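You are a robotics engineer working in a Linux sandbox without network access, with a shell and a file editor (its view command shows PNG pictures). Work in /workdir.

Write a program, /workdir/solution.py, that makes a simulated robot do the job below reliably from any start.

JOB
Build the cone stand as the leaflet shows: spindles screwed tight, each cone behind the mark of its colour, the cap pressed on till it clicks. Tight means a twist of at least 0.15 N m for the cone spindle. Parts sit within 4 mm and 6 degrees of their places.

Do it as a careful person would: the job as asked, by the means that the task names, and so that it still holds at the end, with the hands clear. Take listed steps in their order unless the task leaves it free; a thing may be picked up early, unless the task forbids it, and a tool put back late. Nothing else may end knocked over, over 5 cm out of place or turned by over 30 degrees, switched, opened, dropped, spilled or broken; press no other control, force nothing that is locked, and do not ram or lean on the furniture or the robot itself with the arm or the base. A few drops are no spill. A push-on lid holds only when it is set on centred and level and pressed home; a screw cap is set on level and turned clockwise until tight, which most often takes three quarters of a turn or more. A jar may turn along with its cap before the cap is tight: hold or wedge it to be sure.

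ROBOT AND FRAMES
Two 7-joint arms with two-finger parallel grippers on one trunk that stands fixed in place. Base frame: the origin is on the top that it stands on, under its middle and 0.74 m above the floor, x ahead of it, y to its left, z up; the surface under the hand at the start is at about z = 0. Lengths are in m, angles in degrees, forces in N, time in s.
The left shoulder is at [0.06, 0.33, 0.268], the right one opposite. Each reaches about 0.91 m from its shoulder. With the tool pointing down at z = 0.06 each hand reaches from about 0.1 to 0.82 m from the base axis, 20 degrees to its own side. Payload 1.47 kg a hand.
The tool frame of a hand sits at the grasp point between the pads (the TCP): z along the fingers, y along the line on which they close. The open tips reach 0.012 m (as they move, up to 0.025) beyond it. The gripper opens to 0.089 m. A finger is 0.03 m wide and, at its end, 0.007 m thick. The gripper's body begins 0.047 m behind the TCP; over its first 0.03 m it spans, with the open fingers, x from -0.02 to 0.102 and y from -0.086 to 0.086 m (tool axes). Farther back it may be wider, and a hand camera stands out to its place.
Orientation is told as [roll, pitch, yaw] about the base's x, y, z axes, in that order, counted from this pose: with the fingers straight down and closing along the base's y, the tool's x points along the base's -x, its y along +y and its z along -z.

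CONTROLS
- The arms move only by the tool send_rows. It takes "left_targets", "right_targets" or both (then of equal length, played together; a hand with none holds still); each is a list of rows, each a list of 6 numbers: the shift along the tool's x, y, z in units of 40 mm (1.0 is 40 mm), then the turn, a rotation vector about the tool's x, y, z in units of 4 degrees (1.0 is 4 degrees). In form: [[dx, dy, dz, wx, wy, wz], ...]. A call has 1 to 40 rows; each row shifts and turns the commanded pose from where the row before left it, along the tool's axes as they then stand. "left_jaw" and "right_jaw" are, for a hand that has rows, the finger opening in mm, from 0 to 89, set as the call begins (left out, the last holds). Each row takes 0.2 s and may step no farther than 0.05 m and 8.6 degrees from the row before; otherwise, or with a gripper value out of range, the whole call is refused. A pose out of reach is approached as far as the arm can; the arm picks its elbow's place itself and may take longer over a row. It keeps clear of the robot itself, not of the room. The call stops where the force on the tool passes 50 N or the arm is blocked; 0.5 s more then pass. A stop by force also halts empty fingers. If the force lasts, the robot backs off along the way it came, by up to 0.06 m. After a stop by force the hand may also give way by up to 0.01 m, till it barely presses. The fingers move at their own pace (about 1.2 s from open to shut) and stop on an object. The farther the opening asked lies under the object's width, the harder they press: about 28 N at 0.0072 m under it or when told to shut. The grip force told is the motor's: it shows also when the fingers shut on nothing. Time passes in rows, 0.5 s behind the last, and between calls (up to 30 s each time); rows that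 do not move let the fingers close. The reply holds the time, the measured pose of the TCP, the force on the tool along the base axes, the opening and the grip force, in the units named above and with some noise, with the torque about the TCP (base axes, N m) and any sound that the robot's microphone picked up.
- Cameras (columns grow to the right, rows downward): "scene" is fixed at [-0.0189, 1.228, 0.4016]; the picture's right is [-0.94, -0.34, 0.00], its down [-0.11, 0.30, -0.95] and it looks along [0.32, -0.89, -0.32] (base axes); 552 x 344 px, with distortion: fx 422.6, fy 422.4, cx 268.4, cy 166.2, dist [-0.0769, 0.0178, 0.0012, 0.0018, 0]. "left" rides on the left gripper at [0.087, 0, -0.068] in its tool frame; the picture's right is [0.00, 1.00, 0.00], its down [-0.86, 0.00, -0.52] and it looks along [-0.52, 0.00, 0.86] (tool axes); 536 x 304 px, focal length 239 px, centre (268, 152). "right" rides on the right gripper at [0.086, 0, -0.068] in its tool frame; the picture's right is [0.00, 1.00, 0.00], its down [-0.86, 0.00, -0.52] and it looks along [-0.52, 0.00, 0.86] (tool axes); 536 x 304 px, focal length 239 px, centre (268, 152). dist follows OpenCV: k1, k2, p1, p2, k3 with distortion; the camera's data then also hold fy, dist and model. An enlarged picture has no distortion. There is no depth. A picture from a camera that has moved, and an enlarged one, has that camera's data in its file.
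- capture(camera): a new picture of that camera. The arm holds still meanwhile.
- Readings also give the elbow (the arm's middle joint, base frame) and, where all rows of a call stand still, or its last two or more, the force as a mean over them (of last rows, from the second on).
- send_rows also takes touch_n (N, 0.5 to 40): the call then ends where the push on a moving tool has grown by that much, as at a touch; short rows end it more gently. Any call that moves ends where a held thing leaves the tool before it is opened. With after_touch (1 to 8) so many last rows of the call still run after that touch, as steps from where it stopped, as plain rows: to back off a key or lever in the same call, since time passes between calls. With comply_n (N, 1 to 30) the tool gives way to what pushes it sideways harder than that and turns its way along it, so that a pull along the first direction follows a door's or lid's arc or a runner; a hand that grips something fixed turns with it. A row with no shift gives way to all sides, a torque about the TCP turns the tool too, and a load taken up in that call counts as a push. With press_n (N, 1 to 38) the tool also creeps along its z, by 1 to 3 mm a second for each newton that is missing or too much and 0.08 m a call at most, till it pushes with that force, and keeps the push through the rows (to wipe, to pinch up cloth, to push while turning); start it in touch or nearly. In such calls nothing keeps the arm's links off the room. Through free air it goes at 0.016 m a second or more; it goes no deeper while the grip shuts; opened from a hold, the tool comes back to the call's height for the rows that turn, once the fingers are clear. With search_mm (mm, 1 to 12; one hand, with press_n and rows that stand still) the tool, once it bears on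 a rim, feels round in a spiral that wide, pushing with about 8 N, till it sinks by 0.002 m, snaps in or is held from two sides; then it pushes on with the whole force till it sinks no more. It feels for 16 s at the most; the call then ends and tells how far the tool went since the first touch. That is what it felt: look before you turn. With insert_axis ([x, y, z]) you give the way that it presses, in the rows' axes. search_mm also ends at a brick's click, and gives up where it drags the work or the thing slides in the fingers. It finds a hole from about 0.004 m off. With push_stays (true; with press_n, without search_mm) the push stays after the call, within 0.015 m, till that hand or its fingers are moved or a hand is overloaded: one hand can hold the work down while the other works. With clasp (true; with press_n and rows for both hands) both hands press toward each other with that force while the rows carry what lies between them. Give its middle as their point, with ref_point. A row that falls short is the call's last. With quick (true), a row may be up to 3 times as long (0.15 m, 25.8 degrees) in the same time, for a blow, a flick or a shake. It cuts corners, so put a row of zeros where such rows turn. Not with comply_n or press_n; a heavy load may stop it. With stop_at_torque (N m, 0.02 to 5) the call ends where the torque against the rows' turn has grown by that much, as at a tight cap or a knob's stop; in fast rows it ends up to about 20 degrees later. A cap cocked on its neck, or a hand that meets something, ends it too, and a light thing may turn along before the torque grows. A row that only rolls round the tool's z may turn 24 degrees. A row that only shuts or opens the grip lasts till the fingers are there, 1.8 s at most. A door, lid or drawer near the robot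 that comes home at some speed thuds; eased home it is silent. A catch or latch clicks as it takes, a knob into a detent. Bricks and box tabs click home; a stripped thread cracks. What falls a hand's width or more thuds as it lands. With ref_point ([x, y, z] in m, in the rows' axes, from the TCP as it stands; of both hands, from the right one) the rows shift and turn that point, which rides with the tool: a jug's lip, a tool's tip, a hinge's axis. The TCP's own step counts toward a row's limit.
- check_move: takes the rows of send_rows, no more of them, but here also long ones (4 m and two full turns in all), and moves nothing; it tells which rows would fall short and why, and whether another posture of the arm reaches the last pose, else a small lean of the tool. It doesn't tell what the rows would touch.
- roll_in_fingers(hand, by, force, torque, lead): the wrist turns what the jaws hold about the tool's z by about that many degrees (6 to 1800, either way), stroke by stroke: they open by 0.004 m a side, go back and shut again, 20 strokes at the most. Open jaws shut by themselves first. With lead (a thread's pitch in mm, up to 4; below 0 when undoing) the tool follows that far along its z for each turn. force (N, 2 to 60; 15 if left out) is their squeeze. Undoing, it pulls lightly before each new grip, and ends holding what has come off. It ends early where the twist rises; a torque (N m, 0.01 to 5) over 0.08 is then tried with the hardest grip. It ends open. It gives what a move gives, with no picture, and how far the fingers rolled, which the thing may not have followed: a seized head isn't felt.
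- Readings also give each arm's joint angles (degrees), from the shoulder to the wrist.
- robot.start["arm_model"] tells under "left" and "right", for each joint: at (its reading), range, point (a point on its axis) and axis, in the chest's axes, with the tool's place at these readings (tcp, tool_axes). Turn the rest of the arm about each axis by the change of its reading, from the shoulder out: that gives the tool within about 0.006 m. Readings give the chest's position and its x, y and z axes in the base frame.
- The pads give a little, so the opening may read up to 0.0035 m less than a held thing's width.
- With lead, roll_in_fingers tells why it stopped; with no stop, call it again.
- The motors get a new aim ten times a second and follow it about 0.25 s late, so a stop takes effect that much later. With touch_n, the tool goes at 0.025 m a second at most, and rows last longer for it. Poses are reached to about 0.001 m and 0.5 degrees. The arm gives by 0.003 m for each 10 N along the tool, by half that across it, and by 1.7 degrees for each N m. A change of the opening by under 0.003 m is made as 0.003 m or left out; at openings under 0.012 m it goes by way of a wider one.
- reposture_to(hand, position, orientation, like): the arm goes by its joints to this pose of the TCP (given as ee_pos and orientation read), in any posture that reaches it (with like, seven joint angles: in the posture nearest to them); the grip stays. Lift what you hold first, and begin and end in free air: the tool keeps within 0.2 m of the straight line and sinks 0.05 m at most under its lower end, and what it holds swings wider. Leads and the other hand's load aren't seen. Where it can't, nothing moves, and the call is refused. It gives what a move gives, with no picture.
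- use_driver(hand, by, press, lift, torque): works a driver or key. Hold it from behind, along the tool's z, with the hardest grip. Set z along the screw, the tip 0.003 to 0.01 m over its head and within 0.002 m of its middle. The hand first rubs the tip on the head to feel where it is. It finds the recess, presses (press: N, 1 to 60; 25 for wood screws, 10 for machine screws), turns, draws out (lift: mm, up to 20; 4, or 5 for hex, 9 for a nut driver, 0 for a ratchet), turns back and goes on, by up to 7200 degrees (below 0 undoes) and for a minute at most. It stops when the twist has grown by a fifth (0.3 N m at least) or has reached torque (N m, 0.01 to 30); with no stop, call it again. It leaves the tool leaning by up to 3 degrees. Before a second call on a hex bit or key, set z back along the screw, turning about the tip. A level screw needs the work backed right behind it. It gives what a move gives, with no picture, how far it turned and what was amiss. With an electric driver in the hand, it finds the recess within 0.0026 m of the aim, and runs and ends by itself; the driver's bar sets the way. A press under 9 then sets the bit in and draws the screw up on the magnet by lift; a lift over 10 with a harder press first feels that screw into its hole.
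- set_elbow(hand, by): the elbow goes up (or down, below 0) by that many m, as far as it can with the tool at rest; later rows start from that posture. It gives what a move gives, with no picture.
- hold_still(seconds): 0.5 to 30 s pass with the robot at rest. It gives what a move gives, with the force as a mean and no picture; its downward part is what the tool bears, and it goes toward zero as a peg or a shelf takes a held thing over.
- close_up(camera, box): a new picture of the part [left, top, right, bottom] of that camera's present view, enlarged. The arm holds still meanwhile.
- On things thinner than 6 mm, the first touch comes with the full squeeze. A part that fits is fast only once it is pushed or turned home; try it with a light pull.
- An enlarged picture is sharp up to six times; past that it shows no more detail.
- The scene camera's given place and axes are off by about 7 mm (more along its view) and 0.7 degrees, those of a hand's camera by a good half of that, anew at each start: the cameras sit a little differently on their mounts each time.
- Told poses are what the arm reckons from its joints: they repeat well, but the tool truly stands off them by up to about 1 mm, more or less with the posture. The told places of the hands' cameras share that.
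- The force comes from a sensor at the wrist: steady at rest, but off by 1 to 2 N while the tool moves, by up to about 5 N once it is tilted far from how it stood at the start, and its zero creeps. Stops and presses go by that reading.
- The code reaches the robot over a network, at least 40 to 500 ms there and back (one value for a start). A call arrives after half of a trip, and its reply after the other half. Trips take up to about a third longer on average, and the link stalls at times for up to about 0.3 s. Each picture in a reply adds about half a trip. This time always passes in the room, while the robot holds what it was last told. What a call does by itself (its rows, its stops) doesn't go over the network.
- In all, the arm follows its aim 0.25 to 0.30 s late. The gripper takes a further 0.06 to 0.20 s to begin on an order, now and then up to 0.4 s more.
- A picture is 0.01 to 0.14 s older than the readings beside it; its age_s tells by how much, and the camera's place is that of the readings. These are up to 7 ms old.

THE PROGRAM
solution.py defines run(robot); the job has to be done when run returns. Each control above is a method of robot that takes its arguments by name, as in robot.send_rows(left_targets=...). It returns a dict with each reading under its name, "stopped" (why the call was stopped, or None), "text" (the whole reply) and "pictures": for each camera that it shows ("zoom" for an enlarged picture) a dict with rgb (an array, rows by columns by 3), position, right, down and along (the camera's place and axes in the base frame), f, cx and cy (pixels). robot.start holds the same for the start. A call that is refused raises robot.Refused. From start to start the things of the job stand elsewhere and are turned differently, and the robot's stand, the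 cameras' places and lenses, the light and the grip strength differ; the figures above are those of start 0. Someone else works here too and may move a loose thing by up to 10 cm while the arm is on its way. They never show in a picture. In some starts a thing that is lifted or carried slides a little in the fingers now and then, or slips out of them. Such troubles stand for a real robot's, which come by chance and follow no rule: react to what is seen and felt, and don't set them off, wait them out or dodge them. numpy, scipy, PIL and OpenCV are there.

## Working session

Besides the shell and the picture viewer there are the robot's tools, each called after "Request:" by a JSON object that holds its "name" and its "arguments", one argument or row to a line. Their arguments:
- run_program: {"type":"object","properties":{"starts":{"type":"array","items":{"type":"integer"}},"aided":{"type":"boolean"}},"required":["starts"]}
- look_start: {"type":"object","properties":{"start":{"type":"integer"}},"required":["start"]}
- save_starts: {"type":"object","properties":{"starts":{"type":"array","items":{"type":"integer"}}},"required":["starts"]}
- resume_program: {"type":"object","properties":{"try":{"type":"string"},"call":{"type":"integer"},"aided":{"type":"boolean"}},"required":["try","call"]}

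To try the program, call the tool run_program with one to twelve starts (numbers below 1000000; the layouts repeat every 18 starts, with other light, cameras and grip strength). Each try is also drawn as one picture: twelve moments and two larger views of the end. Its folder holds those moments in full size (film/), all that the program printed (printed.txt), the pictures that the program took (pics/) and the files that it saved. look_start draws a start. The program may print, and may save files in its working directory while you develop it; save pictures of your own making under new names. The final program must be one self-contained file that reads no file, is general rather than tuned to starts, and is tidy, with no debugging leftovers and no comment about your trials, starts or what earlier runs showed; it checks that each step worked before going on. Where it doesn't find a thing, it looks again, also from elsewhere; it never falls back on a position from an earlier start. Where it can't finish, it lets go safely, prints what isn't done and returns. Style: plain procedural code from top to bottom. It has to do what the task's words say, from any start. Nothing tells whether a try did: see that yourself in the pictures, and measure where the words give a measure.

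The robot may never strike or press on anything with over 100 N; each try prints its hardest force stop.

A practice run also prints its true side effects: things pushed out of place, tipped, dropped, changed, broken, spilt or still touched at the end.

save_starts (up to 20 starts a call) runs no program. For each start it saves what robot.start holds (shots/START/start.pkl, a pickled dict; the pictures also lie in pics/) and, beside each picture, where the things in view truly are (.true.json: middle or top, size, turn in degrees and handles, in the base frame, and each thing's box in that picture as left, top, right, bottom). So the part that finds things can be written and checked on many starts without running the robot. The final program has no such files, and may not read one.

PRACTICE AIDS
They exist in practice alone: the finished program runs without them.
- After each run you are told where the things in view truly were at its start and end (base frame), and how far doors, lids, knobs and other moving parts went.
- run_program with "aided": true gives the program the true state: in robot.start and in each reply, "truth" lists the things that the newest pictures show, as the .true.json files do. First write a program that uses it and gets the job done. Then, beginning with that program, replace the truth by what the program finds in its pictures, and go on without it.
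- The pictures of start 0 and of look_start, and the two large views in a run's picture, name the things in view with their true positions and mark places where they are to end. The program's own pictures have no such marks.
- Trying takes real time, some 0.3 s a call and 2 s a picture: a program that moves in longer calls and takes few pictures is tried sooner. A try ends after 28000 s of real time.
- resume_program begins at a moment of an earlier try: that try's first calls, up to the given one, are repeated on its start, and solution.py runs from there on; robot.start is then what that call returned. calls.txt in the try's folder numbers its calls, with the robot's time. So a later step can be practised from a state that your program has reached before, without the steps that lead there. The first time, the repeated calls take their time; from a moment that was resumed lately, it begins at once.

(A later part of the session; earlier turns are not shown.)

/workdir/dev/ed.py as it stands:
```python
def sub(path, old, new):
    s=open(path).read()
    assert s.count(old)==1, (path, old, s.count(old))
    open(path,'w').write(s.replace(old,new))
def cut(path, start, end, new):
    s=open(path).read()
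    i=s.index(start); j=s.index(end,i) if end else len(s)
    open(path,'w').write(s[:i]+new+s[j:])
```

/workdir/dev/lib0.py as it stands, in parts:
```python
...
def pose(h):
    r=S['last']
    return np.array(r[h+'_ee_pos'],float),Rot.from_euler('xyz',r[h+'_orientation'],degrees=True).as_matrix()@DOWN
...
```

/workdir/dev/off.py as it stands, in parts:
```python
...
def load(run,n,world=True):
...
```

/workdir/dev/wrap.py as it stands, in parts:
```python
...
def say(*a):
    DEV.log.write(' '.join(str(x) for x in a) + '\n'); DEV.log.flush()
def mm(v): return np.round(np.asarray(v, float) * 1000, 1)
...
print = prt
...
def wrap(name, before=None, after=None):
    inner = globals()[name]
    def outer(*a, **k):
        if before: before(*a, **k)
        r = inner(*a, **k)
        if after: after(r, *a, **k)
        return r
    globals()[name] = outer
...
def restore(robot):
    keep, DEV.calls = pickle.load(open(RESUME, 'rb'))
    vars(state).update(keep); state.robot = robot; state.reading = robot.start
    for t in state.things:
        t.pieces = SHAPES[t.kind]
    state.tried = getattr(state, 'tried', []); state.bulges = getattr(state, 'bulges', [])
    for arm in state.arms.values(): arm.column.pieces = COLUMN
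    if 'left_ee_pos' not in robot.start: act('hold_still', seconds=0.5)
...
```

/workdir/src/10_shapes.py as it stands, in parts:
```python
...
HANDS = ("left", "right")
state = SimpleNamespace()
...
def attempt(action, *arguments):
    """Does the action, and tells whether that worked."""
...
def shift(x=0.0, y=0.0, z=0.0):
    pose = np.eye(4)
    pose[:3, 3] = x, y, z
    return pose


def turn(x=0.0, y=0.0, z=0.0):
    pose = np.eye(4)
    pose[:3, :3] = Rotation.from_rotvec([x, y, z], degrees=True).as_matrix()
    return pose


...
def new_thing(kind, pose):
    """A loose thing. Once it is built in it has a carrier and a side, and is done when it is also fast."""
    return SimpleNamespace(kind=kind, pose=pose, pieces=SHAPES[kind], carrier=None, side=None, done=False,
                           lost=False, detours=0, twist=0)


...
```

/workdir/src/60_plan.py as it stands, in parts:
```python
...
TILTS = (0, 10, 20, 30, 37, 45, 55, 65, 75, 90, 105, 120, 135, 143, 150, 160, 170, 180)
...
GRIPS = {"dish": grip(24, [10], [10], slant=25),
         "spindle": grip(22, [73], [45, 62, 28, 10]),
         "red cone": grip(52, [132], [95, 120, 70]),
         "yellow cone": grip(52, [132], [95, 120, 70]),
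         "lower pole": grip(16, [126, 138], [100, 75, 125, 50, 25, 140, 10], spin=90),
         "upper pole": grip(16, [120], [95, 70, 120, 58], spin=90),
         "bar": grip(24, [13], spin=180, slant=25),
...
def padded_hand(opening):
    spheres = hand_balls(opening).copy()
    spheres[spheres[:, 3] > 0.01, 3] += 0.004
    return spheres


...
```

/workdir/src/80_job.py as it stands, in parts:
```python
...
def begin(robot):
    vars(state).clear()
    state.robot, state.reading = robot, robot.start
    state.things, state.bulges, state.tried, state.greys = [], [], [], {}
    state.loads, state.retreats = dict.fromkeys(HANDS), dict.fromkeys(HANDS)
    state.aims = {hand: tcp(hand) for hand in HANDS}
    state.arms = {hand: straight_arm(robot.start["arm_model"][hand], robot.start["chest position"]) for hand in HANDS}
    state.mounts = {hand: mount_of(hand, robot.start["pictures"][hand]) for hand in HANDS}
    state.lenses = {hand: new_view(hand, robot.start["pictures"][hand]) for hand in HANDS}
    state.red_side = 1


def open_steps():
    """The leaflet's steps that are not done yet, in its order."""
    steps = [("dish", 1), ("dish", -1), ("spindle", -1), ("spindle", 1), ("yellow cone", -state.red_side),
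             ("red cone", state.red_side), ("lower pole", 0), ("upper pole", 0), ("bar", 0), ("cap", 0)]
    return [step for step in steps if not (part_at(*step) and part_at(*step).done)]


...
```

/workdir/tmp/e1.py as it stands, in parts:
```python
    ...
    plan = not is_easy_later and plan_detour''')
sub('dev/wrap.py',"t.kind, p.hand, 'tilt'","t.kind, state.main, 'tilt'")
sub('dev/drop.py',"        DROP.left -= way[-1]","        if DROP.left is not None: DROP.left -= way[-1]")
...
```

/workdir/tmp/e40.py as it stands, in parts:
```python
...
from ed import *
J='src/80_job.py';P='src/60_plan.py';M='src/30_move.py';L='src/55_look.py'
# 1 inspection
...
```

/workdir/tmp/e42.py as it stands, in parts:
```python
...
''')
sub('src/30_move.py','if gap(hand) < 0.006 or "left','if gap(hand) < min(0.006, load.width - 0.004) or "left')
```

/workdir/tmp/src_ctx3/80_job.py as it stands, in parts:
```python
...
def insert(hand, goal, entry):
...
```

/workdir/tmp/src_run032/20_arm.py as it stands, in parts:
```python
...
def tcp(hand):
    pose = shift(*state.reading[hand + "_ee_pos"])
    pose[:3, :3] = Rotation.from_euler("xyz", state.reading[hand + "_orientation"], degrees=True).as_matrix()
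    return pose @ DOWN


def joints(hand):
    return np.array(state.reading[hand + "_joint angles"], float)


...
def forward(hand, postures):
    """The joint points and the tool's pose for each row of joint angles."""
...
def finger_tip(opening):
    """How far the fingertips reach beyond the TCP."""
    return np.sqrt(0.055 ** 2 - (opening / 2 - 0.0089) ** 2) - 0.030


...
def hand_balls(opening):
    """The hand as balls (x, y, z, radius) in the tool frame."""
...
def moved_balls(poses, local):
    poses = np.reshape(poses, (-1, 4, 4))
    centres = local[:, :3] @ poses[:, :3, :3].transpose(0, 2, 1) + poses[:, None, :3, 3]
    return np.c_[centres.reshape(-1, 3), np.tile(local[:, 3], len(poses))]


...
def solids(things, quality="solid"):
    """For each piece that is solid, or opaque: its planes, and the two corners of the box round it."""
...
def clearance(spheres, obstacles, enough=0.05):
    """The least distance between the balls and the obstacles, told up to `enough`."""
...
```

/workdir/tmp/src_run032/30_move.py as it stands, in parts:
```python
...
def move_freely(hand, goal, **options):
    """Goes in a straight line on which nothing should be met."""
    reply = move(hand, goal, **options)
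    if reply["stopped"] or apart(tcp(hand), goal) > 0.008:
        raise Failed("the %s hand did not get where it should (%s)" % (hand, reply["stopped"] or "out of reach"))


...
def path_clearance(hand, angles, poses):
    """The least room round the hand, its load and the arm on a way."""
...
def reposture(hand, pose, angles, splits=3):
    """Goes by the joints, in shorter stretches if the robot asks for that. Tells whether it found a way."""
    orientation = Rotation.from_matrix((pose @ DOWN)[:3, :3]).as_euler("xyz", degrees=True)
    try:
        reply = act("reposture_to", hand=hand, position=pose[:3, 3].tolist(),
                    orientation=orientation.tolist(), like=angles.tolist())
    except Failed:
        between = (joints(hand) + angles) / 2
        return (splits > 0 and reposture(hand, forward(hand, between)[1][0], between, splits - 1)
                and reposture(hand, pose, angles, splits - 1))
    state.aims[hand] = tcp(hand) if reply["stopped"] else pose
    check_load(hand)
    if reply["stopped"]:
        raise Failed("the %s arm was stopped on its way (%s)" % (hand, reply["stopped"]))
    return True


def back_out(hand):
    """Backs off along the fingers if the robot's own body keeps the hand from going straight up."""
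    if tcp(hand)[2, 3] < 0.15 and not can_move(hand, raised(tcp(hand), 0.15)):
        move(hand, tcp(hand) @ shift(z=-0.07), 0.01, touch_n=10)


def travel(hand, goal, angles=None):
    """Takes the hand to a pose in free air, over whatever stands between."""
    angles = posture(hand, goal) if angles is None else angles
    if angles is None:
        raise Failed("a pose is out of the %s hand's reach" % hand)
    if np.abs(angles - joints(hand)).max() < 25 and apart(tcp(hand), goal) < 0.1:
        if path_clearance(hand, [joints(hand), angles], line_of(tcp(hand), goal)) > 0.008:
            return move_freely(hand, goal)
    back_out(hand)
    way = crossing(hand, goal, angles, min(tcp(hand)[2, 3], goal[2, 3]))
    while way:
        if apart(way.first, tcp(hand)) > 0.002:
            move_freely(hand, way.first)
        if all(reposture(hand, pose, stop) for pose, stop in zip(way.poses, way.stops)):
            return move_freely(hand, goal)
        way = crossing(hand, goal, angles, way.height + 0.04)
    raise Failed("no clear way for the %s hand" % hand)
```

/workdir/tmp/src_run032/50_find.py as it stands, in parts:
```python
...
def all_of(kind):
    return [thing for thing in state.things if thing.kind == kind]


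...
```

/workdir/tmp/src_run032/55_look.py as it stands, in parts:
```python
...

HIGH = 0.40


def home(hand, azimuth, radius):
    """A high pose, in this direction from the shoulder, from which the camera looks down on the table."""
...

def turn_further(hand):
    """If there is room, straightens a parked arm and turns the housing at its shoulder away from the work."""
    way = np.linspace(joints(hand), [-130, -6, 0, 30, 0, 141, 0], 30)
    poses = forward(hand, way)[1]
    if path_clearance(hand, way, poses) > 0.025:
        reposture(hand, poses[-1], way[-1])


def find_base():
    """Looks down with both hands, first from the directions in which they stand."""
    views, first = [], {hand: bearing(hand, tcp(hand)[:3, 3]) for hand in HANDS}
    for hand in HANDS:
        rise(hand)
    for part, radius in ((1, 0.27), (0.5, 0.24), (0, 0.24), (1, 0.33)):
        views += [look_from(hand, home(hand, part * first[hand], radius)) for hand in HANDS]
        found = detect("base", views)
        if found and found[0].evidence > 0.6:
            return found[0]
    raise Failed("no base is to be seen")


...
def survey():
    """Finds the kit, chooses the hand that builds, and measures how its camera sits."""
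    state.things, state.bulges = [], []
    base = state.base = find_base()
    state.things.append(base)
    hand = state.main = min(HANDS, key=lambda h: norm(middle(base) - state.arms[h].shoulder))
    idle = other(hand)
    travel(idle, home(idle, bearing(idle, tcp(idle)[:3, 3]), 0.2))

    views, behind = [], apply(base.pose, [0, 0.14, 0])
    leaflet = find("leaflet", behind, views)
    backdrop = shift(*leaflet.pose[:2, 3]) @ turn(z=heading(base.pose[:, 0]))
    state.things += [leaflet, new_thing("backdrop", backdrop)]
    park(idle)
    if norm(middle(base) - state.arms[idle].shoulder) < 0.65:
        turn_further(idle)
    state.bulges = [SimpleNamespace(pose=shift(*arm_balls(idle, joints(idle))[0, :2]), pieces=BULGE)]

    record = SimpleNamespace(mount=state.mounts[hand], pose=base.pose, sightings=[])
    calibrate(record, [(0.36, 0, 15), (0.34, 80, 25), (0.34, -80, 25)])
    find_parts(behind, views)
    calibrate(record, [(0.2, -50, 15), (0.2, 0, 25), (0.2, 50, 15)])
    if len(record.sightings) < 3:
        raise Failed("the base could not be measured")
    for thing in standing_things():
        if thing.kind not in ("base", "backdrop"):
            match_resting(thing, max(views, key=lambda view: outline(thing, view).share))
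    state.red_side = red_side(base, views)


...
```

```bash
cd /workdir; sed -E 's/ +/ /g; s/\[ /[/g; s/ \]/]/g; s/ M\[[^]]*\]//' runs/033_start3011/log.txt | grep -v "NOTE inspect" | cut -c1-200 | tail -95
```

```text
 match o0 v0 upper pole sup 0.19 n 84 share 0.38 d [0.4 -0. -4.4] [-0.4 0.4 0.] at [224.8 399.5 135.6]
#394 t656 repost l {like: [-23, -61, 0, 136, 0, 90, 0]} p[262.6 416.2 399.3] F[0.5, -0.3, 0.6] g30.1 q[-23 -60 0 136 0 90 0] 
#395 t657 send_r l {targets: 1} p[262.8 416. 399.8] F[0.9, -0.3, 0.6] g30.1 q[-23 -60 0 136 0 90 0] 
 match o1 v1 upper pole sup 0.22 n 201 share 0.86 d [0.4 0.6 -0.5] [0.4 0. 0.] at [225.4 399.5 139.5]
#397 t659 repost l {like: [7, -53, 0, 134, 0, 85, 0]} p[317.4 298.2 400.1] F[1.1, -0.4, 0.5] g30.1 q[7 -53 0 134 0 85 0] 
#398 t660 send_r l {targets: 1} p[317.1 298.5 399.7] F[0.8, -0.2, 0.5] g30.1 q[7 -53 0 134 0 84 0] 
 match o2 v2 upper pole sup 0.20 n 80 share 0.36 d [0.8 0.3 -5.3] [0.5 0.2 -0.5] at [225. 399.1 134.7]
#400 t662 send_r l {targets: 1, jaw: 89.0} p[317.1 298.5 399.7] F[0.9, -0.2, 0.6] g88.9 q[7 -53 0 134 0 84 0] 
#401 t664 repost l {like: [6, -11, 0, 102, 0, 88, 0]} p[475.6 290.6 386.5] F[1.3, -0.1, 0.5] g88.9 q[6 -10 0 102 0 89 0] 
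#402 t664 send_r l {targets: 1} p[475.6 290.7 386.7] F[0.6, -0.1, 0.4] g88.9 q[6 -11 0 102 0 89 0] 
#404 t666 repost l {like: [-15, -24, -1, 114, 0, 90, 48]} p[394.3 432.2 386.5] F[1.3, -0.6, 0.5] g88.9 q[-14 -24 -2 114 -1 90 48] 
#405 t667 send_r l {targets: 1} p[394.1 432.3 386.5] F[0.8, -0.2, 0.5] g88.9 q[-14 -24 -2 114 -1 90 48] 
#407 t670 repost l {like: [27, -23, 1, 114, 0, 90, -48]} p[370. 165.9 386.3] F[1.0, -0.1, 0.5] g88.9 q[24 -23 3 114 1 90 -48] 
#408 t671 send_r l {targets: 1} p[370.1 166.2 386.4] F[1.1, -0.1, 0.5] g88.9 q[24 -23 3 114 1 90 -48] 
#410 t673 repost l {like: [35, -51, 0, 130, 0, 101, -105]} p[224.5 212.5 386.1] F[0.9, -0.1, 0.6] g88.9 q[36 -51 0 130 0 101 -104] 
#411 t674 send_r l {targets: 1} p[224.6 212.7 386.9] F[0.9, 0.1, 0.3] g88.9 q[36 -51 0 130 0 101 -104] 
#413 t698 repost l {like: [28, -27, 0, 132, 0, 75, 0]} p[364. 173.4 292.9] F[0.9, -0.3, 0.3] g88.9 q[28 -26 0 132 0 75 0] 
#414 t698 send_r l {targets: 1} p[363.8 173.4 293.] F[1.0, -0.4, 0.3] g88.9 q[28 -27 0 132 0 75 0] 
#416 t701 repost l {like: [10, -37, -1, 139, 0, 78, 53]} p[348.4 281.5 293.5] F[1.1, 0.0, 0.1] g88.9 q[10 -37 -1 138 0 78 52] 
#417 t702 send_r l {targets: 1} p[348.5 281.5 293.6] F[0.8, -0.3, 0.2] g88.9 q[10 -37 -1 139 0 78 52] 
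#419 t704 repost l {like: [45, -37, 0, 139, 0, 78, -53]} p[267.7 121.4 293.3] F[1.2, -0.3, 0.2] g88.9 q[44 -37 1 138 0 78 -53] 
#420 t705 send_r l {targets: 1} p[267.8 121.6 293.3] F[1.2, -0.3, 0.1] g88.9 q[44 -37 1 138 0 78 -53] 
NOTE found upper pole [359.3 226.5 25.2] lean 97
PLAN pick upper pole left tilt -135 cost 3.4 at [359.3 226.5 25.2] lean 97 [7. 12. 4. 125. 11. 79. 12.]
#422 t724 repost l {like: [11, 10, -1, 124, 11, 83, 12]} p[368.5 229.2 128.6] F[1.3, 0.3, 0.0] g88.9 q[11 10 -1 123 11 83 12] 
#423 t725 send_r l {targets: 1} p[368.5 228.6 104.] F[1.3, 0.0, 0.0] g88.9 q[11 12 -1 125 12 79 11] 
#424 t727 send_r l {targets: 1, jaw: 32.0} p[368.5 228.8 104.1] F[1.1, 0.2, 0.3] g32.5 q[11 12 -1 125 12 79 11] 
 match o3 v11 upper pole sup 0.91 n 141 share 0.59 d [-1.8 -0.3 -0.] [0. 0. 0.2] at [357.4 226.5 25.2]
#428 t730 send_r l {targets: 9, touch_n: 5} p[341.1 224.8 72.6] F[1.5, 0.1, 0.3] g32.5 q[12 12 0 132 13 73 11] 
 match o4 v12 upper pole sup 0.89 n 128 share 0.51 d [2.6 0.6 -0.] [0. 0. 0.] at [360. 227.2 25.2]
#430 t734 send_r l {targets: 15, touch_n: 5} p[316.4 220.8 37.5] F[1.3, -0.1, 0.5] g32.5 q[12 14 1 137 14 65 10] 
 match o5 v13 upper pole sup 0.52 n 90 share 0.37 d [1.3 -0.2 -0.] [-0. 0. 0.2] at [361.2 227.3 25.2]
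#432 t736 send_r l {targets: 1, jaw: 0.0} p[316.5 220.8 37.5] F[1.3, 0.0, 0.6] g23.4 q[12 14 1 137 14 65 10] 
#433 t737 send_r l {targets: 1, jaw: 32.0} p[316.5 220.8 37.5] F[1.3, 0.2, 0.5] g31.8 q[12 14 1 137 14 65 10] 
PRINT Trouble: the fingers did not close on the upper pole.
#434 t739 send_r l {targets: 6} p[367.4 228.6 104.2] F[1.3, 0.3, 0.2] g31.8 q[11 12 -1 125 12 79 11] 
 match o6 v14 upper pole sup 0.00 n 0 share 0.00 d [0. 0. 0.] [0. 0. 0.] at [224.8 399.9 140.]
#437 t740 send_r l {targets: 1} p[366.2 228.1 129.9] F[1.4, -0.2, 0.4] g31.8 q[11 9 -1 124 11 83 12] 
#438 t743 repost l {like: [-6, -26, 0, 130, 6, 86, 6]} p[362.1 340.5 289.] F[1.3, 0.1, 0.2] g31.8 q[-6 -26 -1 130 6 86 6] 
#439 t745 repost l {like: [-23, -61, 0, 136, 0, 90, 0]} p[263.5 416.1 400.1] F[1.0, -0.4, 0.3] g31.8 q[-23 -60 0 136 0 89 0] 
#440 t746 send_r l {targets: 1} p[263.5 416.1 399.9] F[1.2, -0.4, 0.3] g31.8 q[-23 -60 0 136 0 89 0] 
 match o7 v15 upper pole sup 0.21 n 199 share 0.86 d [0.3 0.7 -1.7] [0.5 0.1 0.4] at [225.5 399.6 138.3]
#442 t749 repost l {like: [7, -53, 0, 134, 0, 85, 0]} p[316.6 298.4 400.2] F[1.3, -0.2, 0.3] g31.8 q[7 -53 0 134 0 85 0] 
#443 t750 send_r l {targets: 1} p[316.6 298.4 400.2] F[1.3, -0.1, 0.2] g31.8 q[7 -53 0 134 0 85 0] 
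 match o8 v16 upper pole sup 0.16 n 81 share 0.37 d [0.7 0.2 -4.3] [-0.2 -0.2 -0.6] at [224.9 399.2 135.7]
#445 t752 send_r l {targets: 1, jaw: 89.0} p[316.6 298.4 400.1] F[1.5, -0.4, 0.3] g88.9 q[7 -53 0 134 0 85 0] 
#446 t753 repost l {like: [28, -16, 0, 107, 0, 89, 0]} p[407.5 150.9 386.6] F[1.1, -0.6, 0.2] g88.9 q[28 -16 0 107 0 89 0] 
#447 t754 send_r l {targets: 1} p[406.8 151.9 386.7] F[1.0, -0.2, 0.2] g88.9 q[28 -16 0 107 0 89 0] 
#449 t756 repost l {like: [1, -28, 1, 117, 1, 91, 45]} p[384.2 313.6 386.1] F[1.1, -0.3, 0.1] g88.9 q[1 -28 2 118 1 91 45] 
#450 t757 send_r l {targets: 1} p[384.2 313.6 386.] F[1.1, -0.4, 0.1] g88.9 q[1 -28 2 118 1 91 45] 
#452 t760 repost l {like: [50, -28, 1, 117, 1, 91, -46]} p[262.6 75. 386.6] F[1.2, -0.4, 0.0] g88.9 q[49 -28 2 117 1 91 -46] 
#453 t761 send_r l {targets: 1} p[263.1 75.3 386.7] F[1.2, -0.4, 0.0] g88.9 q[49 -28 2 117 1 91 -46] 
#455 t763 repost l {like: [62, -55, 0, 132, 0, 104, -101]} p[145. 173.1 386.1] F[1.3, -0.3, 0.2] g88.9 q[62 -56 0 132 0 104 -100] 
#456 t764 send_r l {targets: 1} p[145.1 172.9 386.2] F[1.2, -0.3, 0.3] g88.9 q[62 -56 0 132 0 104 -100] 
#458 t790 repost l {like: [28, -27, 0, 131, 0, 75, 0]} p[363.2 172.3 294.7] F[1.2, -0.1, 0.5] g88.9 q[27 -27 0 132 0 75 0] 
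#459 t791 send_r l {targets: 1} p[363.3 172.3 294.8] F[1.0, -0.1, 0.4] g88.9 q[27 -27 0 131 0 75 0] 
#461 t793 repost l {like: [11, -37, -1, 138, 0, 79, 53]} p[348.3 281.5 294.7] F[1.6, -0.8, 0.1] g88.9 q[10 -37 -1 138 0 79 52] 
#462 t794 send_r l {targets: 1} p[348.7 280.3 294.6] F[1.6, -0.6, 0.1] g88.9 q[10 -37 -1 138 0 79 52] 
#464 t797 repost l {like: [45, -37, 0, 138, 0, 78, -53]} p[266.4 121.6 294.5] F[1.4, -0.1, 0.3] g88.9 q[45 -37 0 138 0 78 -52] 
#465 t798 send_r l {targets: 1} p[266.5 121.8 294.5] F[1.6, -0.2, 0.4] g88.9 q[45 -37 0 138 0 78 -52] 
NOTE found upper pole [359.3 226. 25.] lean 97
PLAN pick upper pole left tilt -55 cost 7.3 at [359.3 226. 25.] lean 97 [125. 6. -1. 168. 136. -47. -6.]
#467 t819 send_r l {targets: 1} p[266.2 122.1 315.9] F[1.2, -0.5, 0.2] g88.9 q[45 -37 0 135 0 82 -52] 
#468 t820 repost l {like: [61, -36, 1, 138, 37, 39, -53]} p[216.1 -85.1 410.8] F[2.6, 0.2, 0.2] g88.9 q[60 -36 2 138 37 40 -53] 
#469 t822 repost l {like: [80, -35, -1, 142, 71, -4, -51]} p[235.3 -110. 472.1] F[3.3, 0.5, 0.4] g88.9 q[80 -35 -1 142 70 -4 -50] 
#470 t824 repost l {like: [98, -34, -2, 145, 107, -47, -51]} p[247.6 -0.8 382.1] F[3.0, 0.3, 0.7] g88.9 q[95 -34 1 145 108 -46 -51] 
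#471 t826 repost l {like: [114, -33, -1, 148, 143, -89, -51]} p[166.4 202.8 316.5] F[1.4, -1.2, 0.7] g88.9 q[110 -33 2 148 144 -88 -53] 
#472 t828 send_r l {targets: 6} p[166.8 203.5 169.5] F[1.9, -0.8, 1.0] g88.9 q[38 -41 62 160 171 -49 -76] left hand out of reach, approached as far as the arm can: row 4 (row 4: the arm would meet the
PRINT Trouble: the left hand did not get where it should (out of reach).
PLAN pick upper pole left tilt -45 cost 7.6 at [359.3 226. 25.] lean 97 [131. 22. -1. 166. 132. -47. 7.]
#473 t842 send_r l {targets: 6} p[166.6 203.5 200.7] F[1.5, -0.9, 0.3] g88.9 q[47 -40 52 158 166 -55 -74] left hand out of reach, approached as far as the arm can: row 1 (row 1: the arm would meet the
PRINT Trouble: the left hand did not get where it should (out of reach).
PLAN pick upper pole left tilt -135 cost 6.3 at [359.3 226. 25.] lean 97 [10. 12. 1. 125. 11. 79. 12.]
#474 t873 send_r l {targets: 3} p[166.7 203.6 200.7] F[1.6, -0.9, 0.3] g88.9 q[47 -40 52 158 166 -55 -74] left hand out of reach, approached as far as the arm can: row 1 (row 1: the arm would meet the
PRINT Trouble: the left hand did not get where it should (out of reach).
PLAN pick upper pole left tilt -65 cost 7.9 at [359.3 226. 25.] lean 97 [29. -22. 54. 167. 148. -29. -63.]
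#475 t904 send_r l {targets: 3} p[166.7 203.6 200.7] F[1.5, -1.1, 0.5] g88.9 q[47 -40 52 158 166 -55 -74] left hand out of reach, approached as far as the arm can: row 1 (row 1: the arm would meet the
PRINT Trouble: the left hand did not get where it should (out of reach).
PLAN pick upper pole left tilt 65 cost 7.2 at [359.3 226. 25.] lean 97 [-2. -63. 57. 169. -140. -38. 22.]
PRINT Trouble: no clear way for the left hand.
END real 1060 calls 475 views 24
```

```bash
cd /workdir && python3 - <<'E'
import glob,re
n=0
for f in sorted(glob.glob('runs/02[3-9]_start*/log.txt')+glob.glob('runs/03*_start*/log.txt')):
    L=open(f).read().splitlines()
    for i,l in enumerate(L):
        if l.startswith(('PLAN','DETOUR')):
            q=[float(x) for x in re.findall(r'\[([^\]]*)\]',l)[-1].split()]
            n+=1
            if len(q)==7 and (abs(q[4])>90 or q[5]<0):
                nxt=next((m for m in L[i+1:] if m.startswith(('PLAN','DETOUR','PRINT','CHECK')) or 'seated' in m),'')
                print(f.split('/')[1], re.sub(' +',' ',l)[:120],'->',nxt[:60])
print(n)
E
sed -n 25,245p src/20_arm.py
```

```text
023_start104 PLAN pick spindle left tilt -105 cost 6.7 at [341.5 310.7 13.3] lean 94 [ -53. -42. 47. 162. -136. -33. 45.] -> DETOUR to [265.6 710.9  13.3] lean 94 cost 8.2 [-60.  10.  -
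024_start120 PLAN pick spindle left tilt -65 cost 2.7 at [273.7 761.1 13.3] lean 94 [-47. -13. -20. 168. 0. -4. -9.] ->    seated spindle [225.6 364.2  39.9] lean 0.3
024_start121 PLAN pick spindle left tilt 90 cost 8.5 at [343.2 295.1 13.3] lean 94 [ -47. -38. 46. 160. -135. -34. 53.] -> DETOUR to [273.2 174.9  13.3] lean 94 cost 9.9 [ 39. -20.  -
027_start145 PLAN pick spindle left tilt -65 cost 2.6 at [312.6 734.7 13.3] lean 94 [-66. -13. 10. 169. 0. -5. 4.] ->    seated spindle [225.6 364.9  39.9] lean 0.1
027_start152 PLAN pick yellow cone right tilt 65 cost 3.2 at [ 365.8 -551.4 46.3] lean 99 [ -72. -54. 54. 165. -133. -30. 0.] -> PRINT Trouble: the yellow cone slipped out of the fingers.
027_start152 PLAN pick yellow cone right tilt -65 cost 5.0 at [ 353.5 -520.2 42.1] lean 96 [ -78. -61. 54. 166. -125. -39. 168.] ->    seated yellow cone [225.2 -66.5  20.4] lean 0.1
027_start157 PLAN pick spindle left tilt 90 cost 8.7 at [341.6 296.6 13.3] lean 94 [ -48. -39. 47. 160. -135. -35. 54.] -> DETOUR to [274.1 175.   13.3] lean 94 cost 10.1 [ 39. -20.  
027_start160 PLAN pick cap left tilt 75 cost 5.0 at [218.8 97.4 13. ] lean 99 [ 37. -33. 14. 166. -161. -23. -15.] -> DETOUR to [399.6 439.7   5.2] lean 25 cost 7.5 [ 73.  46. -6
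029_start1025 PLAN pick bar left tilt 10 cost 6.0 at [ 41.5 158.8 -0.8] lean 1 [ 66. -14. 5. 155. -165. -44. 51.] -> PRINT Trouble: the fingers met something on the way to the b
029_start1025 PLAN pick bar left tilt 10 cost 8.0 at [ 41.7 158.3 -0.8] lean 1 [120. -15. 0. 156. 166. -43. -58.] -> PRINT Trouble: the fingers met something on the way to the b
029_start1034 PLAN pick spindle right tilt -55 cost 4.9 at [ 320. -470.1 13.3] lean 94 [102. 2. -52. 166. 127. -44. -18.] ->    seated spindle [ 225.2 -234.6   40.6] lean 0.1
030_start2028 PLAN pick spindle left tilt -65 cost 2.6 at [272.7 762.8 13.3] lean 94 [-51. -12. -16. 168. -1. -5. -6.] ->    seated spindle [225.1 364.9  40.1] lean 0.1
032_start3012 PLAN pick cap left tilt 75 cost 5.6 at [452.9 394.7 13.3] lean 99 [ 60. -14. -58. 147. 139. -22. 42.] -> DETOUR to [394.3 463.9   5.2] lean 25 cost 8.1 [ 71.  46. -6
032_start3019 PLAN pick spindle left tilt 90 cost 8.7 at [342.4 297. 13.3] lean 94 [ -48. -39. 47. 160. -134. -35. 53.] -> DETOUR to [234.8 129.   13.3] lean 94 cost 10.2 [ 45. -20.  
033_start3011 PLAN pick upper pole left tilt -55 cost 7.3 at [359.3 226. 25. ] lean 97 [125. 6. -1. 168. 136. -47. -6.] -> PRINT Trouble: the left hand did not get where it should (ou
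033_start3011 PLAN pick upper pole left tilt -45 cost 7.6 at [359.3 226. 25. ] lean 97 [131. 22. -1. 166. 132. -47. 7.] -> PRINT Trouble: the left hand did not get where it should (ou
033_start3011 PLAN pick upper pole left tilt -65 cost 7.9 at [359.3 226. 25. ] lean 97 [ 29. -22. 54. 167. 148. -29. -63.] -> PRINT Trouble: the left hand did not get where it should (ou
033_start3011 PLAN pick upper pole left tilt 65 cost 7.2 at [359.3 226. 25. ] lean 97 [ -2. -63. 57. 169. -140. -38. 22.] -> PRINT Trouble: no clear way for the left hand.
1463


def force(hand):
    return np.array(state.reading[hand + "_contact_force"], float)


def other(hand):
    return HANDS[1 - HANDS.index(hand)]


def straight_arm(model, chest):
    """The arm's joint points, axes and tool with all joints at zero."""
    points, axes = np.array(model["point"]) + chest, np.array(model["axis"], float)
    tool = shift(*(np.array(model["tcp"]) + chest))
    tool[:3, :3] = np.array(model["tool_axes"]).T
    for j, angle in enumerate(model["at"]):
        back = shift(*points[j]) @ turn(*(-angle * axes[j] / norm(axes[j]))) @ shift(*-points[j])
        points[j + 1:] = apply(back, points[j + 1:])
        axes[j + 1:] = axes[j + 1:] @ back[:3, :3].T
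        tool = back @ tool
    return SimpleNamespace(points=points, signs=axes.round().sum(1), tip=tool[:3, 3], tool=tool[:3, :3].round(),
                           limits=np.array(model["range"], float), shoulder=points[1],
                           column=SimpleNamespace(pose=shift(*points[1, :2]), pieces=COLUMN))


def about(axis, angles):
    """Rotation matrices about x, y or z (0, 1, 2), one for each angle in radians."""
    i, j = (axis + 1) % 3, (axis + 2) % 3
    matrices = np.tile(np.eye(3), (len(angles), 1, 1))
    matrices[:, i, i] = matrices[:, j, j] = np.cos(angles)
    matrices[:, j, i], matrices[:, i, j] = np.sin(angles), -np.sin(angles)
    return matrices


def forward(hand, postures):
    """The joint points and the tool's pose for each row of joint angles."""
    arm = state.arms[hand]
    angles = np.radians(np.atleast_2d(postures) * arm.signs)
    rotation, points = np.eye(3), [np.tile(arm.points[0], (len(angles), 1))]
    for j, link in enumerate(np.diff(np.vstack([arm.points, arm.tip]), axis=0)):
        rotation = rotation @ about(1 if j % 2 else 2, angles[:, j])
        points.append(points[-1] + rotation @ link)
    poses = np.tile(np.eye(4), (len(angles), 1, 1))
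    poses[:, :3, :3], poses[:, :3, 3] = rotation @ arm.tool, points[-1]
    return np.stack(points, 1), poses


def postures(hand, pose):
    """All joint angles that reach the pose, with the last joint taken in small steps."""
    arm = state.arms[hand]
    points, flange = arm.points, pose[:3, :3] @ arm.tool.T
    q7 = np.radians(np.arange(-168, 168.1, 1.5))
    frame6 = flange @ about(2, -q7)
    reach = pose[:3, 3] - flange @ (arm.tip - points[6]) - frame6 @ (points[6] - points[5]) - points[0]
    upper, fore = points[3] - points[0], points[5] - points[3]
    length = norm(reach, axis=1)
    bend = (length ** 2 - upper @ upper - fore @ fore) / (2 * norm(upper) * norm(fore))
    q4 = np.arccos(np.clip(bend, -1, 1)) + np.arctan2(upper[0], upper[2]) - np.arctan2(fore[0], fore[2])
    elbow = about(1, q4)
    line0 = upper + elbow @ fore
    line0 /= norm(line0, axis=1, keepdims=True)
    side0 = np.cross([0, 1, 0], line0)
    line = reach / length[:, None]
    along = (frame6[:, :, 1] * line).sum(1)
    across = frame6[:, :, 1] - along[:, None] * line
    cosine = -(elbow[:, :, 2] * line0).sum(1) * along / (
        (elbow[:, :, 2] * side0).sum(1) * norm(across, axis=1) + 1e-12)
    across /= norm(across, axis=1, keepdims=True) + 1e-12
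    exists = (np.abs(bend) < 1) & (np.abs(cosine) < 1)
    found = []
    for swivel in (1, -1):
        sine = swivel * np.sqrt(np.clip(1 - cosine ** 2, 0, 1))
        side = cosine[:, None] * across + sine[:, None] * np.cross(line, across)
        frame3 = (np.stack([line, side, np.cross(line, side)], 2)
                  @ np.stack([line0, side0, np.cross(line0, side0)], 1))
        wrist = (frame3 @ elbow).transpose(0, 2, 1) @ frame6
        q5, q6 = np.arctan2(-wrist[:, 0, 1], wrist[:, 1, 1]), np.arctan2(-wrist[:, 2, 0], wrist[:, 2, 2])
        for sign in (1, -1):
            q1 = np.arctan2(sign * frame3[:, 1, 2], sign * frame3[:, 0, 2])
            q2 = sign * np.arccos(np.clip(frame3[:, 2, 2], -1, 1))
            q3 = np.arctan2(sign * frame3[:, 2, 1], -sign * frame3[:, 2, 0])
            found.append(np.stack([q1, q2, q3, q4, q5, q6, q7], 1)[exists])
    found = np.degrees(np.vstack(found)) * arm.signs
    return found[((found > arm.limits[:, 0] + 3) & (found < arm.limits[:, 1] - 3)).all(1)]


def awkwardness(angles):
    """Zero with the elbow up and every joint well within its range."""
    q1, q2, q3, q4, q5, q6, q7 = np.moveaxis(angles, -1, 0)
    return ((np.abs(q3) + np.abs(q5)) / 60 + np.maximum(q4 - 172, 0) / 4 + np.maximum(15 - q4, 0) / 10
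            + np.maximum(np.abs(q7) - 120, 0) / 30 + np.maximum(np.abs(q1) - 140, 0) / 20
            + np.maximum(np.abs(q2) - 95, 0) / 10 + np.maximum(np.abs(q6 - 70) - 55, 0) / 25)


def posture(hand, pose, near=None):
    """The least awkward joint angles for the pose, or those close to `near`; None if out of reach."""
    found = postures(hand, pose)
    if not len(found):
        return None
    cost = awkwardness(found)
    if near is not None:
        cost = cost + norm(found - near, axis=1) / 20
    return found[cost.argmin()]


# ---------------------------------------------------------------- clearance

def finger_tip(opening):
    """How far the fingertips reach beyond the TCP."""
    return np.sqrt(0.055 ** 2 - (opening / 2 - 0.0089) ** 2) - 0.030


def balls(xs, ys, zs, radius):
    return np.array([[x, y, z, radius] for x in xs for y in ys for z in zs], float) / 1000


HAND_BODY = np.vstack([
    balls([4], [-26, 0, 26], [-72, -98, -125], 29), balls([0], [0], [-150, -190, -230], 48),
    balls([-44], [-6, 6], [-91, -107], 17), balls([90], [0], [-82], 20),
    balls([42], [0], [-116], 12), balls([58], [0], [-105], 11), balls([73], [0], [-94], 11)])


@functools.lru_cache
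def hand_balls(opening):
    """The hand as balls (x, y, z, radius) in the tool frame."""
    half, tip = opening * 500, finger_tip(opening) * 1000
    knuckle = np.interp(half, [0, 16, 44.5], [51, 66, 86]), np.interp(half, [0, 16, 44.5], [-38, -45, -67])
    finger = [balls([-11.5, -4, 4, 11.5], [half + 3.5], tip - np.array([3.5, 11, 19, 27, 35]), 3.6),
              balls([0], [half + 6], tip - np.array([16, 28]), 8)]
    for part in np.linspace(0, 1, 4):
        y, z = (1 - part) * np.array([half + 12, tip - 45]) + part * (np.array(knuckle) - [11, 4])
        finger.append(balls([-6, 6], [y], [z], 12))
    finger = np.vstack(finger)
    return np.vstack([finger, finger * [1, -1, 1, 1], HAND_BODY])


def moved_balls(poses, local):
    poses = np.reshape(poses, (-1, 4, 4))
    centres = local[:, :3] @ poses[:, :3, :3].transpose(0, 2, 1) + poses[:, None, :3, 3]
    return np.c_[centres.reshape(-1, 3), np.tile(local[:, 3], len(poses))]


def body_balls(thing, pose, radius=0.0):
    points = apply(pose, corners(thing)[::3])
    return np.c_[points, np.full(len(points), radius)]


def unit(vectors):
    return vectors / norm(vectors, axis=-1, keepdims=True)


def arm_balls(hand, angles):
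    """Balls along the upper arm and the forearm with their housings, for each row of joint angles."""
    shoulder, elbow, wrist, flange, tip = np.moveaxis(forward(hand, angles)[0][:, [1, 3, 5, 6, 7]], 1, 0)
    upper, fore = elbow - shoulder, wrist - elbow
    side = 1 if hand == "left" else -1
    by_shoulder = -0.072 * side * about(2, np.radians(np.atleast_2d(angles)[:, 0] * state.arms[hand].signs[0]))[:, :, 1]
    by_elbow = 0.072 * side * unit(np.cross(upper, fore))
    by_wrist = 0.04 * side * unit(np.cross(flange - wrist, tip - flange))
    centres = ([shoulder + by_shoulder + part * upper for part in (0, 0.2, 0.4)]
               + [shoulder + part * upper for part in (0.2, 0.4, 0.6, 0.8, 1)]
               + [elbow + by_elbow + part * fore for part in (0, 0.2, 0.4)]
               + [elbow + part * fore for part in (0.4, 0.6, 0.8, 1)]
               + [elbow + by_wrist + part * fore for part in (0.7, 0.85, 1)])
    return np.c_[np.vstack(centres), np.full(len(upper) * len(centres), 0.053)]


def robot_balls(hand):
    return np.vstack([moved_balls(tcp(hand), hand_balls(gap(hand))), arm_balls(hand, joints(hand))])


COLUMN = [piece(lathe((64, 0), (64, 12))), piece(lathe((50, 0), (50, 200))),
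          piece(lathe((50, 170), (68, 230), (68, 300), (50, 330)))]
BULGE = [piece(lathe((35, 200), (68, 235), (68, 450)))]
MAST = SimpleNamespace(pose=np.eye(4), pieces=[piece(lathe((48, 0), (48, 120))),
                                               piece(lathe((40, 0), (40, 700), x=-20))])
TABLE = SimpleNamespace(pose=np.eye(4), pieces=[piece(block(4000, 4000, -500, 0))])


def fixtures():
    return [arm.column for arm in state.arms.values()] + [MAST] + state.bulges


def solids(things, quality="solid"):
    """For each piece that is solid, or opaque: its planes, and the two corners of the box round it."""
    found = []
    for thing in things:
        for part in thing.pieces:
            if getattr(part, quality):
                points = apply(thing.pose, part.points)
                found.append((placed_planes(part.planes, thing.pose), points.min(0), points.max(0)))
    return found


def clearance(spheres, obstacles, enough=0.05):
    """The least distance between the balls and the obstacles, told up to `enough`."""
    least, centres, radii = enough, spheres[:, :3], spheres[:, 3]
    low, high = centres - radii[:, None] - enough, centres + radii[:, None] + enough
    for planes, bottom, ceiling in obstacles:
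        near = ((high > bottom) & (low < ceiling)).all(1)
        if near.any():
            beyond = (centres[near] @ planes[:, :3].T + planes[:, 3]).max(1)
            boxed = norm(np.maximum(0, np.maximum(bottom - centres[near], centres[near] - ceiling)), axis=1)
            least = min(least, (np.maximum(beyond, np.where(boxed > 0, boxed, -1)) - radii[near]).min())
    return least


def ball_clearance(first, second):
    return (norm(first[:, None, :3] - second[:, :3], axis=2) - first[:, None, 3] - second[:, 3]).min()


def line_of(start, end, step=0.012):
    """Poses from start to end, on a straight line and with an even turn."""
    twist = rotation_vector(inv(start) @ end)
    count = int(max(1, np.ceil(apart(start, end) / step), np.ceil(norm(twist) / 8)))
    parts, poses = np.linspace(0, 1, count + 1)[:, None], np.tile(start, (count + 1, 1, 1))
    poses[:, :3, :3] = start[:3, :3] @ Rotation.from_rotvec(twist * parts, degrees=True).as_matrix()
    poses[:, :3, 3] += (end - start)[:3, 3] * parts
    return list(poses)
```

```bash
cd /workdir && python3 - <<'E'
import sys; sys.path.insert(0,'dev')
from ed import *
p='src/30_move.py'
sub(p,'''    state.aims[hand] = tcp(hand) if reply["stopped"] else pose
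''','''    state.aims[hand], state.last_stops[hand] = tcp(hand) if reply["stopped"] else pose, angles
''')
sub(p,'''def back_out(hand):''','''def swing_to(hand, angles, room):
    """Goes straight by the joints to these angles, if there is that much room all the way."""
    way = np.linspace(joints(hand), angles, 30)
    poses = forward(hand, way)[1]
    if path_clearance(hand, way, poses) > room:
        reposture(hand, poses[-1], angles)


def climb(hand, goal):
    """Goes straight up or down. If the robot's own body blocks that, the arm goes back to its last stop."""
    try:
        move_freely(hand, goal)
    except Failed:
        if "out of reach" in state.reading["text"]:
            swing_to(hand, state.last_stops[hand], 0.008)
        raise


def back_out(hand):''')
sub(p,'''            move_freely(hand, way.first)
''','''            climb(hand, way.first)
''')
sub(p,'''zip(way.poses, way.stops)):
            return move_freely(hand, goal)''','''zip(way.poses, way.stops)):
            return climb(hand, goal)''')
p='src/55_look.py'
cut(p,'def turn_further','def find_base','')
sub(p,'''        turn_further(idle)
''','''        swing_to(idle, np.array(TURNED_AWAY), 0.025)
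''')
sub(p,'''HIGH = 0.40
''','''HIGH = 0.40
# Joint angles at which an arm stands straight, with the housing at its shoulder turned away from the work.
TURNED_AWAY = (-130, -6, 0, 30, 0, 141, 0)
''')
sub('src/80_job.py','''    state.aims = {hand: tcp(hand) for hand in HANDS}
''','''    state.aims = {hand: tcp(hand) for hand in HANDS}
    state.last_stops = {hand: joints(hand) for hand in HANDS}
''')
sub('dev/wrap.py',"    state.tried = getattr(state, 'tried', [])","    state.last_stops = getattr(state, 'last_stops', {})\n    state.tried = getattr(state, 'tried', [])")
E
cat > tmp/g1.py <<'E'
import glob
exec(''.join(open(f).read() for f in sorted(glob.glob('/workdir/src/*.py'))))
for kind,spec in GRIPS.items():
    t=new_thing(kind,np.eye(4)); own=solids([t])
    for name,holds in (('up',spec.upright),('tumbled',spec.tumbled)):
        bad={}; n=0
        for place in holds:
            for tilt in sorted({*TILTS,*np.negative(TILTS[:-1])}):
                if abs(tilt)>place.tilt: continue
                frame=place.frame@turn(y=tilt)
                for margin,depth in itertools.product(place.margins,place.depths):
                    if depth*abs(np.sin(np.radians(tilt)))+0.012*abs(np.cos(np.radians(tilt)))<0.0028: continue
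                    g=frame@shift(z=depth-finger_tip(place.width))
                    if clearance(moved_balls(g,padded_hand(place.width+2*margin)),own)<0.0012: continue
                    n+=1
                    c=clearance(moved_balls(g,hand_balls(place.width)),own)
                    if c<-0.0025: bad.setdefault(round(place.frame[2,3]*1000),set()).add((abs(int(tilt)),round(c*1000)))
                    break
        print(kind,name,n,{k:sorted(v) for k,v in bad.items()})
E
python tmp/g1.py | cut -c1-700; grep -n "out of reach" runs/033_start3011/log.txt | head -2 | cut -c200-600
```

```text
dish up 126 {}
dish tumbled 306 {}
spindle up 510 {}
spindle tumbled 2296 {28: [(135, -3), (143, -3), (150, -3), (160, -3), (170, -3), (180, -3)], 10: [(30, -3), (37, -3), (45, -3), (135, -3), (143, -3), (150, -3), (160, -3), (170, -3), (180, -3)]}
red cone up 396 {}
red cone tumbled 964 {}
yellow cone up 396 {}
yellow cone tumbled 964 {}
lower pole up 200 {}
lower pole tumbled 728 {}
upper pole up 100 {}
upper pole tumbled 392 {70: [(150, -3)], 58: [(135, -3), (143, -4), (150, -4)]}
bar up 54 {}
bar tumbled 848 {}
cap up 612 {}
cap tumbled 1904 {}
4: the arm would meet the robot's body; short by 0.004 m and 0.0 degrees)
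```

```bash
cd /workdir && sed -i 's/\[95, 70, 120, 58\], spin=90/[95, 70, 120], spin=90/' src/60_plan.py && cat > dev/r5.py <<'E'
def resumed():
    state.aims = {h: tcp(h) for h in HANDS}
    d = pickle.load(open('/workdir/runs/033_start3011/v023.pkl', 'rb'))
    pole = all_of('upper pole')[0]
    pole.lost = False
    pole.pose = [p for k, p, l, c in d['things'] if k == 'upper pole'][0]
    say('NOTE pole', mm(pole.pose[:3, 3]))
    state.last_stops = {'left': np.array([114., -33, -1, 148, 143, -89, -51]), 'right': joints('right')}
    state.retreats = dict.fromkeys(HANDS)
    for _ in range(6):
        step = open_steps()[0]
        if step[0] == 'bar': break
        attempt(do_step, *step)
E
python3 - <<'E'
import pickle
d = pickle.load(open('/workdir/runs/033_start3011/v023.pkl', 'rb'))
print([ (k,p[:3,3].round(3),l) for k,p,l,c in d['things'] if k=='upper pole'])
E
tail -5 runs/033_start3011/calls.txt
RESUME=/workdir/runs/032_start3011/c392.pkl dev/build.sh dev dev/r5.py
```

```text
[('upper pole', array([0.361, 0.227, 0.025]), True), ('upper pole', array([0.359, 0.225, 0.027]), False)]
471 825.6 s reposture_to
472 828.5 s send_rows
473 842.0 s send_rows
474 872.8 s send_rows
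475 903.7 s send_rows
2545 solution.py
```

Request:
{"name": "resume_program", "arguments": {
  "try": "033_start3011",
  "call": 473,
  "aided": true
}}

```text
start 3011: the program ran to its end; ended at 937 s after 5 calls; force stops 0; side effects: none; picture: runs/034_start3011/film.png
truly, at the start (base frame, m): cone dish middle [0.22, 0.649, 0.007], turned 81.0 degrees; thread cone middle [0.359, 0.376, 0.084], turned 3.0 degrees; cone dish middle [0.384, 0.732, 0.007], turned -24.0 degrees; thread cone middle [0.377, 0.525, 0.084], turned 21.0 degrees; lower pole middle [0.385, 0.275, 0.087], turned -90.0 degrees; upper pole middle [0.385, 0.185, 0.094], turned -90.0 degrees; thread guide bar middle [0.239, 0.03, 0.008], turned -126.0 degrees; cone spindle middle [0.267, 0.187, 0.048], turned 29.0 degrees; cone spindle middle [0.337, 0.203, 0.01], turned -80.0 degrees; base foam middle [0.29, -0.145, 0.012], turned 0.0 degrees; latex layer middle [0.29, -0.233, 0.012], turned 0.0 degrees; pocket spring middle [0.355, -0.324, 0.05], turned 70.0 degrees
truly, at the end (base frame, m): cone dish middle [0.224, 0.315, 0.025], turned -17.0 degrees; thread cone middle [0.226, 0.486, 0.105], turned -88.0 degrees; cone dish middle [0.225, 0.485, 0.025], turned -34.0 degrees; thread cone middle [0.223, 0.317, 0.105], turned -38.0 degrees; lower pole middle [0.225, 0.4, 0.093], turned -90.0 degrees; upper pole middle [0.279, 0.216, 0.015], turned 0.0 degrees; thread guide bar middle [0.239, 0.03, 0.008], turned -126.0 degrees; pole cap middle [0.069, 0.237, 0.009], turned 9.0 degrees; cone stand base middle [0.225, 0.4, 0.026], turned -90.0 degrees; base foam middle [0.29, -0.145, 0.012], turned 0.0 degrees
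Trouble: the left hand did not get where it should (out of reach).
Trouble: the left hand did not get where it should (out of reach).
Trouble: the left hand did not get where it should (out of reach).
Trouble: the left hand did not get where it should (out of reach).
Trouble: the left hand did not get where it should (out of reach).
Trouble: no clear way for the left hand.
```

```bash
cd /workdir && sed -E 's/ +/ /g; s/\[ /[/g; s/ \]/]/g; s/ M\[[^]]*\]//' runs/034_start3011/log.txt | cut -c1-330 | head -8; cat tmp/p1.py | head -30; cat dev/off.py | head -50
```

```text
NOTE pole [361.2 227.3 25.2]
PLAN pick upper pole left tilt -135 cost 3.5 at [361.2 227.3 25.2] lean 97 [8. 11. 2. 127. 11. 79. 12.]
#393 t853 send_r l {targets: 3} p[166.8 203.5 200.8] F[1.6, -0.9, 0.5] g88.9 q[47 -40 52 158 166 -55 -74] left hand out of reach, approached as far as the arm can: row 1 (row 1: the arm would meet the robot's body; short by 0.034 m and 0.0 degrees)
PRINT Trouble: the left hand did not get where it should (out of reach).
PLAN pick upper pole left tilt -55 cost 7.2 at [361.2 227.3 25.2] lean 97 [126. 5. -2. 168. 136. -47. -6.]
#394 t865 send_r l {targets: 3} p[166.8 203.5 200.8] F[1.6, -1.0, 0.4] g88.9 q[47 -40 52 158 166 -55 -74] left hand out of reach, approached as far as the arm can: row 1 (row 1: the arm would meet the robot's body; short by 0.039 m and 0.0 degrees)
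PRINT Trouble: the left hand did not get where it should (out of reach).
PLAN pick upper pole left tilt -45 cost 7.5 at [361.2 227.3 25.2] lean 97 [131. 22. -2. 166. 132. -47. 7.]
exec(open('/workdir/tmp/dry.py').read().split('for s in eval')[0])
setup(17)
for n in (40+17,74):
    v=load((30,2033),n);state.base=all_of('base')[0]
    t=min(all_of('dish'),key=lambda t:apart(t.pose,state.base.pose));t.lost=False
    print(n,mm(t.pose[:3,3]),lean(t.pose))
    t0=time.time();ps=pickups(t);print(len(ps),time.time()-t0)
    for p in ps[:4]: print('  ',round(p.cost,1),p.width,p.opening,p.tilt,mm((t.pose@p.grasp)[:3,3]),p.angles.round(),lean(t.pose@p.grasp@DOWN))
    for c,th,pl,prep in ways_to_take([t],1): print(' plan',round(c,1),prep and prep.__name__,pl.pickup.width,mm(pl.goal[:3,3]))
    print(time.time()-t0)
import sys,time,pickle,json,glob,os,numpy as np
exec(''.join(open(f).read() for f in sorted(glob.glob(os.environ.get('SRC','/workdir/src')+'/*.py'))+['/workdir/dev/truthworld.py']))
np.set_printoptions(precision=3,suppress=True,linewidth=200)
def mm(v): return np.round(np.asarray(v,float)*1000,1)
_st=pickle.load(open('/workdir/shots/0/start.pkl','rb'))
state.reading=_st;state.arms={h:straight_arm(_st['arm_model'][h],_st['chest position']) for h in HANDS};state.loads=dict.fromkeys(HANDS);state.mounts={};state.things=[];state.greys={};state.bulges=[];state.tried=[]
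def rundir(run):
    return f'/workdir/runs/{run[0]:03d}_start{run[1]}' if isinstance(run,tuple) else glob.glob(f"/workdir/runs/{run:03d}_*")[0]
def load(run,n,world=True):
    d=pickle.load(open(f'{rundir(run)}/v{n:03d}.pkl','rb'))
    rgb=d['rgb'].astype(np.float32)
    v=SimpleNamespace(hand=d['hand'],tool=d['tool'],f=d['f'],rgb=rgb,size=np.array(rgb.shape[1::-1]),centre=d['centre'],smooth=cv2.GaussianBlur(rgb,(0,0),.8),robot=d['robot'],d=d,n=n)
    if world:
        state.mounts[v.hand]=d['mount'];state.things=[]
        for k,p,lost,placed in d['things']:
            t=new_thing(k,p);t.lost=lost;state.things.append(t)
    return v
def load7(n):
    c=pickle.load(open('/workdir/runs/007_start1/log.pkl','rb'))[n];h=c['cam'];state.reading=c['reading'];state.things=[]
    m=shift(.0866,0,-.0683)@turn(y=-31.15)@turn(z=90)
    state.mounts[h]=m@shift(-.0022,-.00125,-.0067)@turn(-.18,0,-.1)
    return new_view(h,c)
def draw(v,things,s=2,only=True):
    im=cv2.resize(v.rgb.astype(np.uint8)[:,:,::-1],None,fx=s,fy=s,interpolation=cv2.INTER_CUBIC)
    for t in things:
        o=outline(t,v)
        for p in (project(v,apply(t.pose,o.points))+.5)*s-.5: cv2.circle(im,(int(p[0]*8),int(p[1]*8)),8,(255,0,255),-1,cv2.LINE_AA,3)
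    return im
def sheet(ims,n=2,out='/workdir/tmp/a.png'):
    ims=list(ims)
    while len(ims)%n: ims.append(0*ims[0])
    cv2.imwrite(out,np.vstack([np.hstack(ims[k:k+n]) for k in range(0,len(ims),n)]))
def ovl(v,t,sg,text):
    im=np.ascontiguousarray(v.rgb.astype(np.uint8)[:,:,::-1]);o=outline(t,v)
    for p in project(v,apply(t.pose,o.points)): cv2.circle(im,(int(p[0]*8),int(p[1]*8)),8,(255,0,255),-1,cv2.LINE_AA,3)
    for p in project(v,apply(t.pose,sg.points[np.abs(sg.misses)<max(1,.0007/sg.pixel)])): cv2.circle(im,(int(p[0]*8),int(p[1]*8)),8,(0,255,0),-1,cv2.LINE_AA,3)
    cv2.putText(im,text,(3,14),0,.45,(0,0,0),3);cv2.putText(im,text,(3,14),0,.45,(255,255,255),1);return im
def logged(run,kinds):
    import re
    for l in open(rundir(run)+'/log.txt'):
        m=re.match(r'\s+match o(\d+) v(\d+) (.*) sup (\S+) .* at \[(.*)\]',l)
        if m and m[3] in kinds: yield int(m[2]),m[3],float(m[4]),np.array(m[5].split(),float)/1000
```

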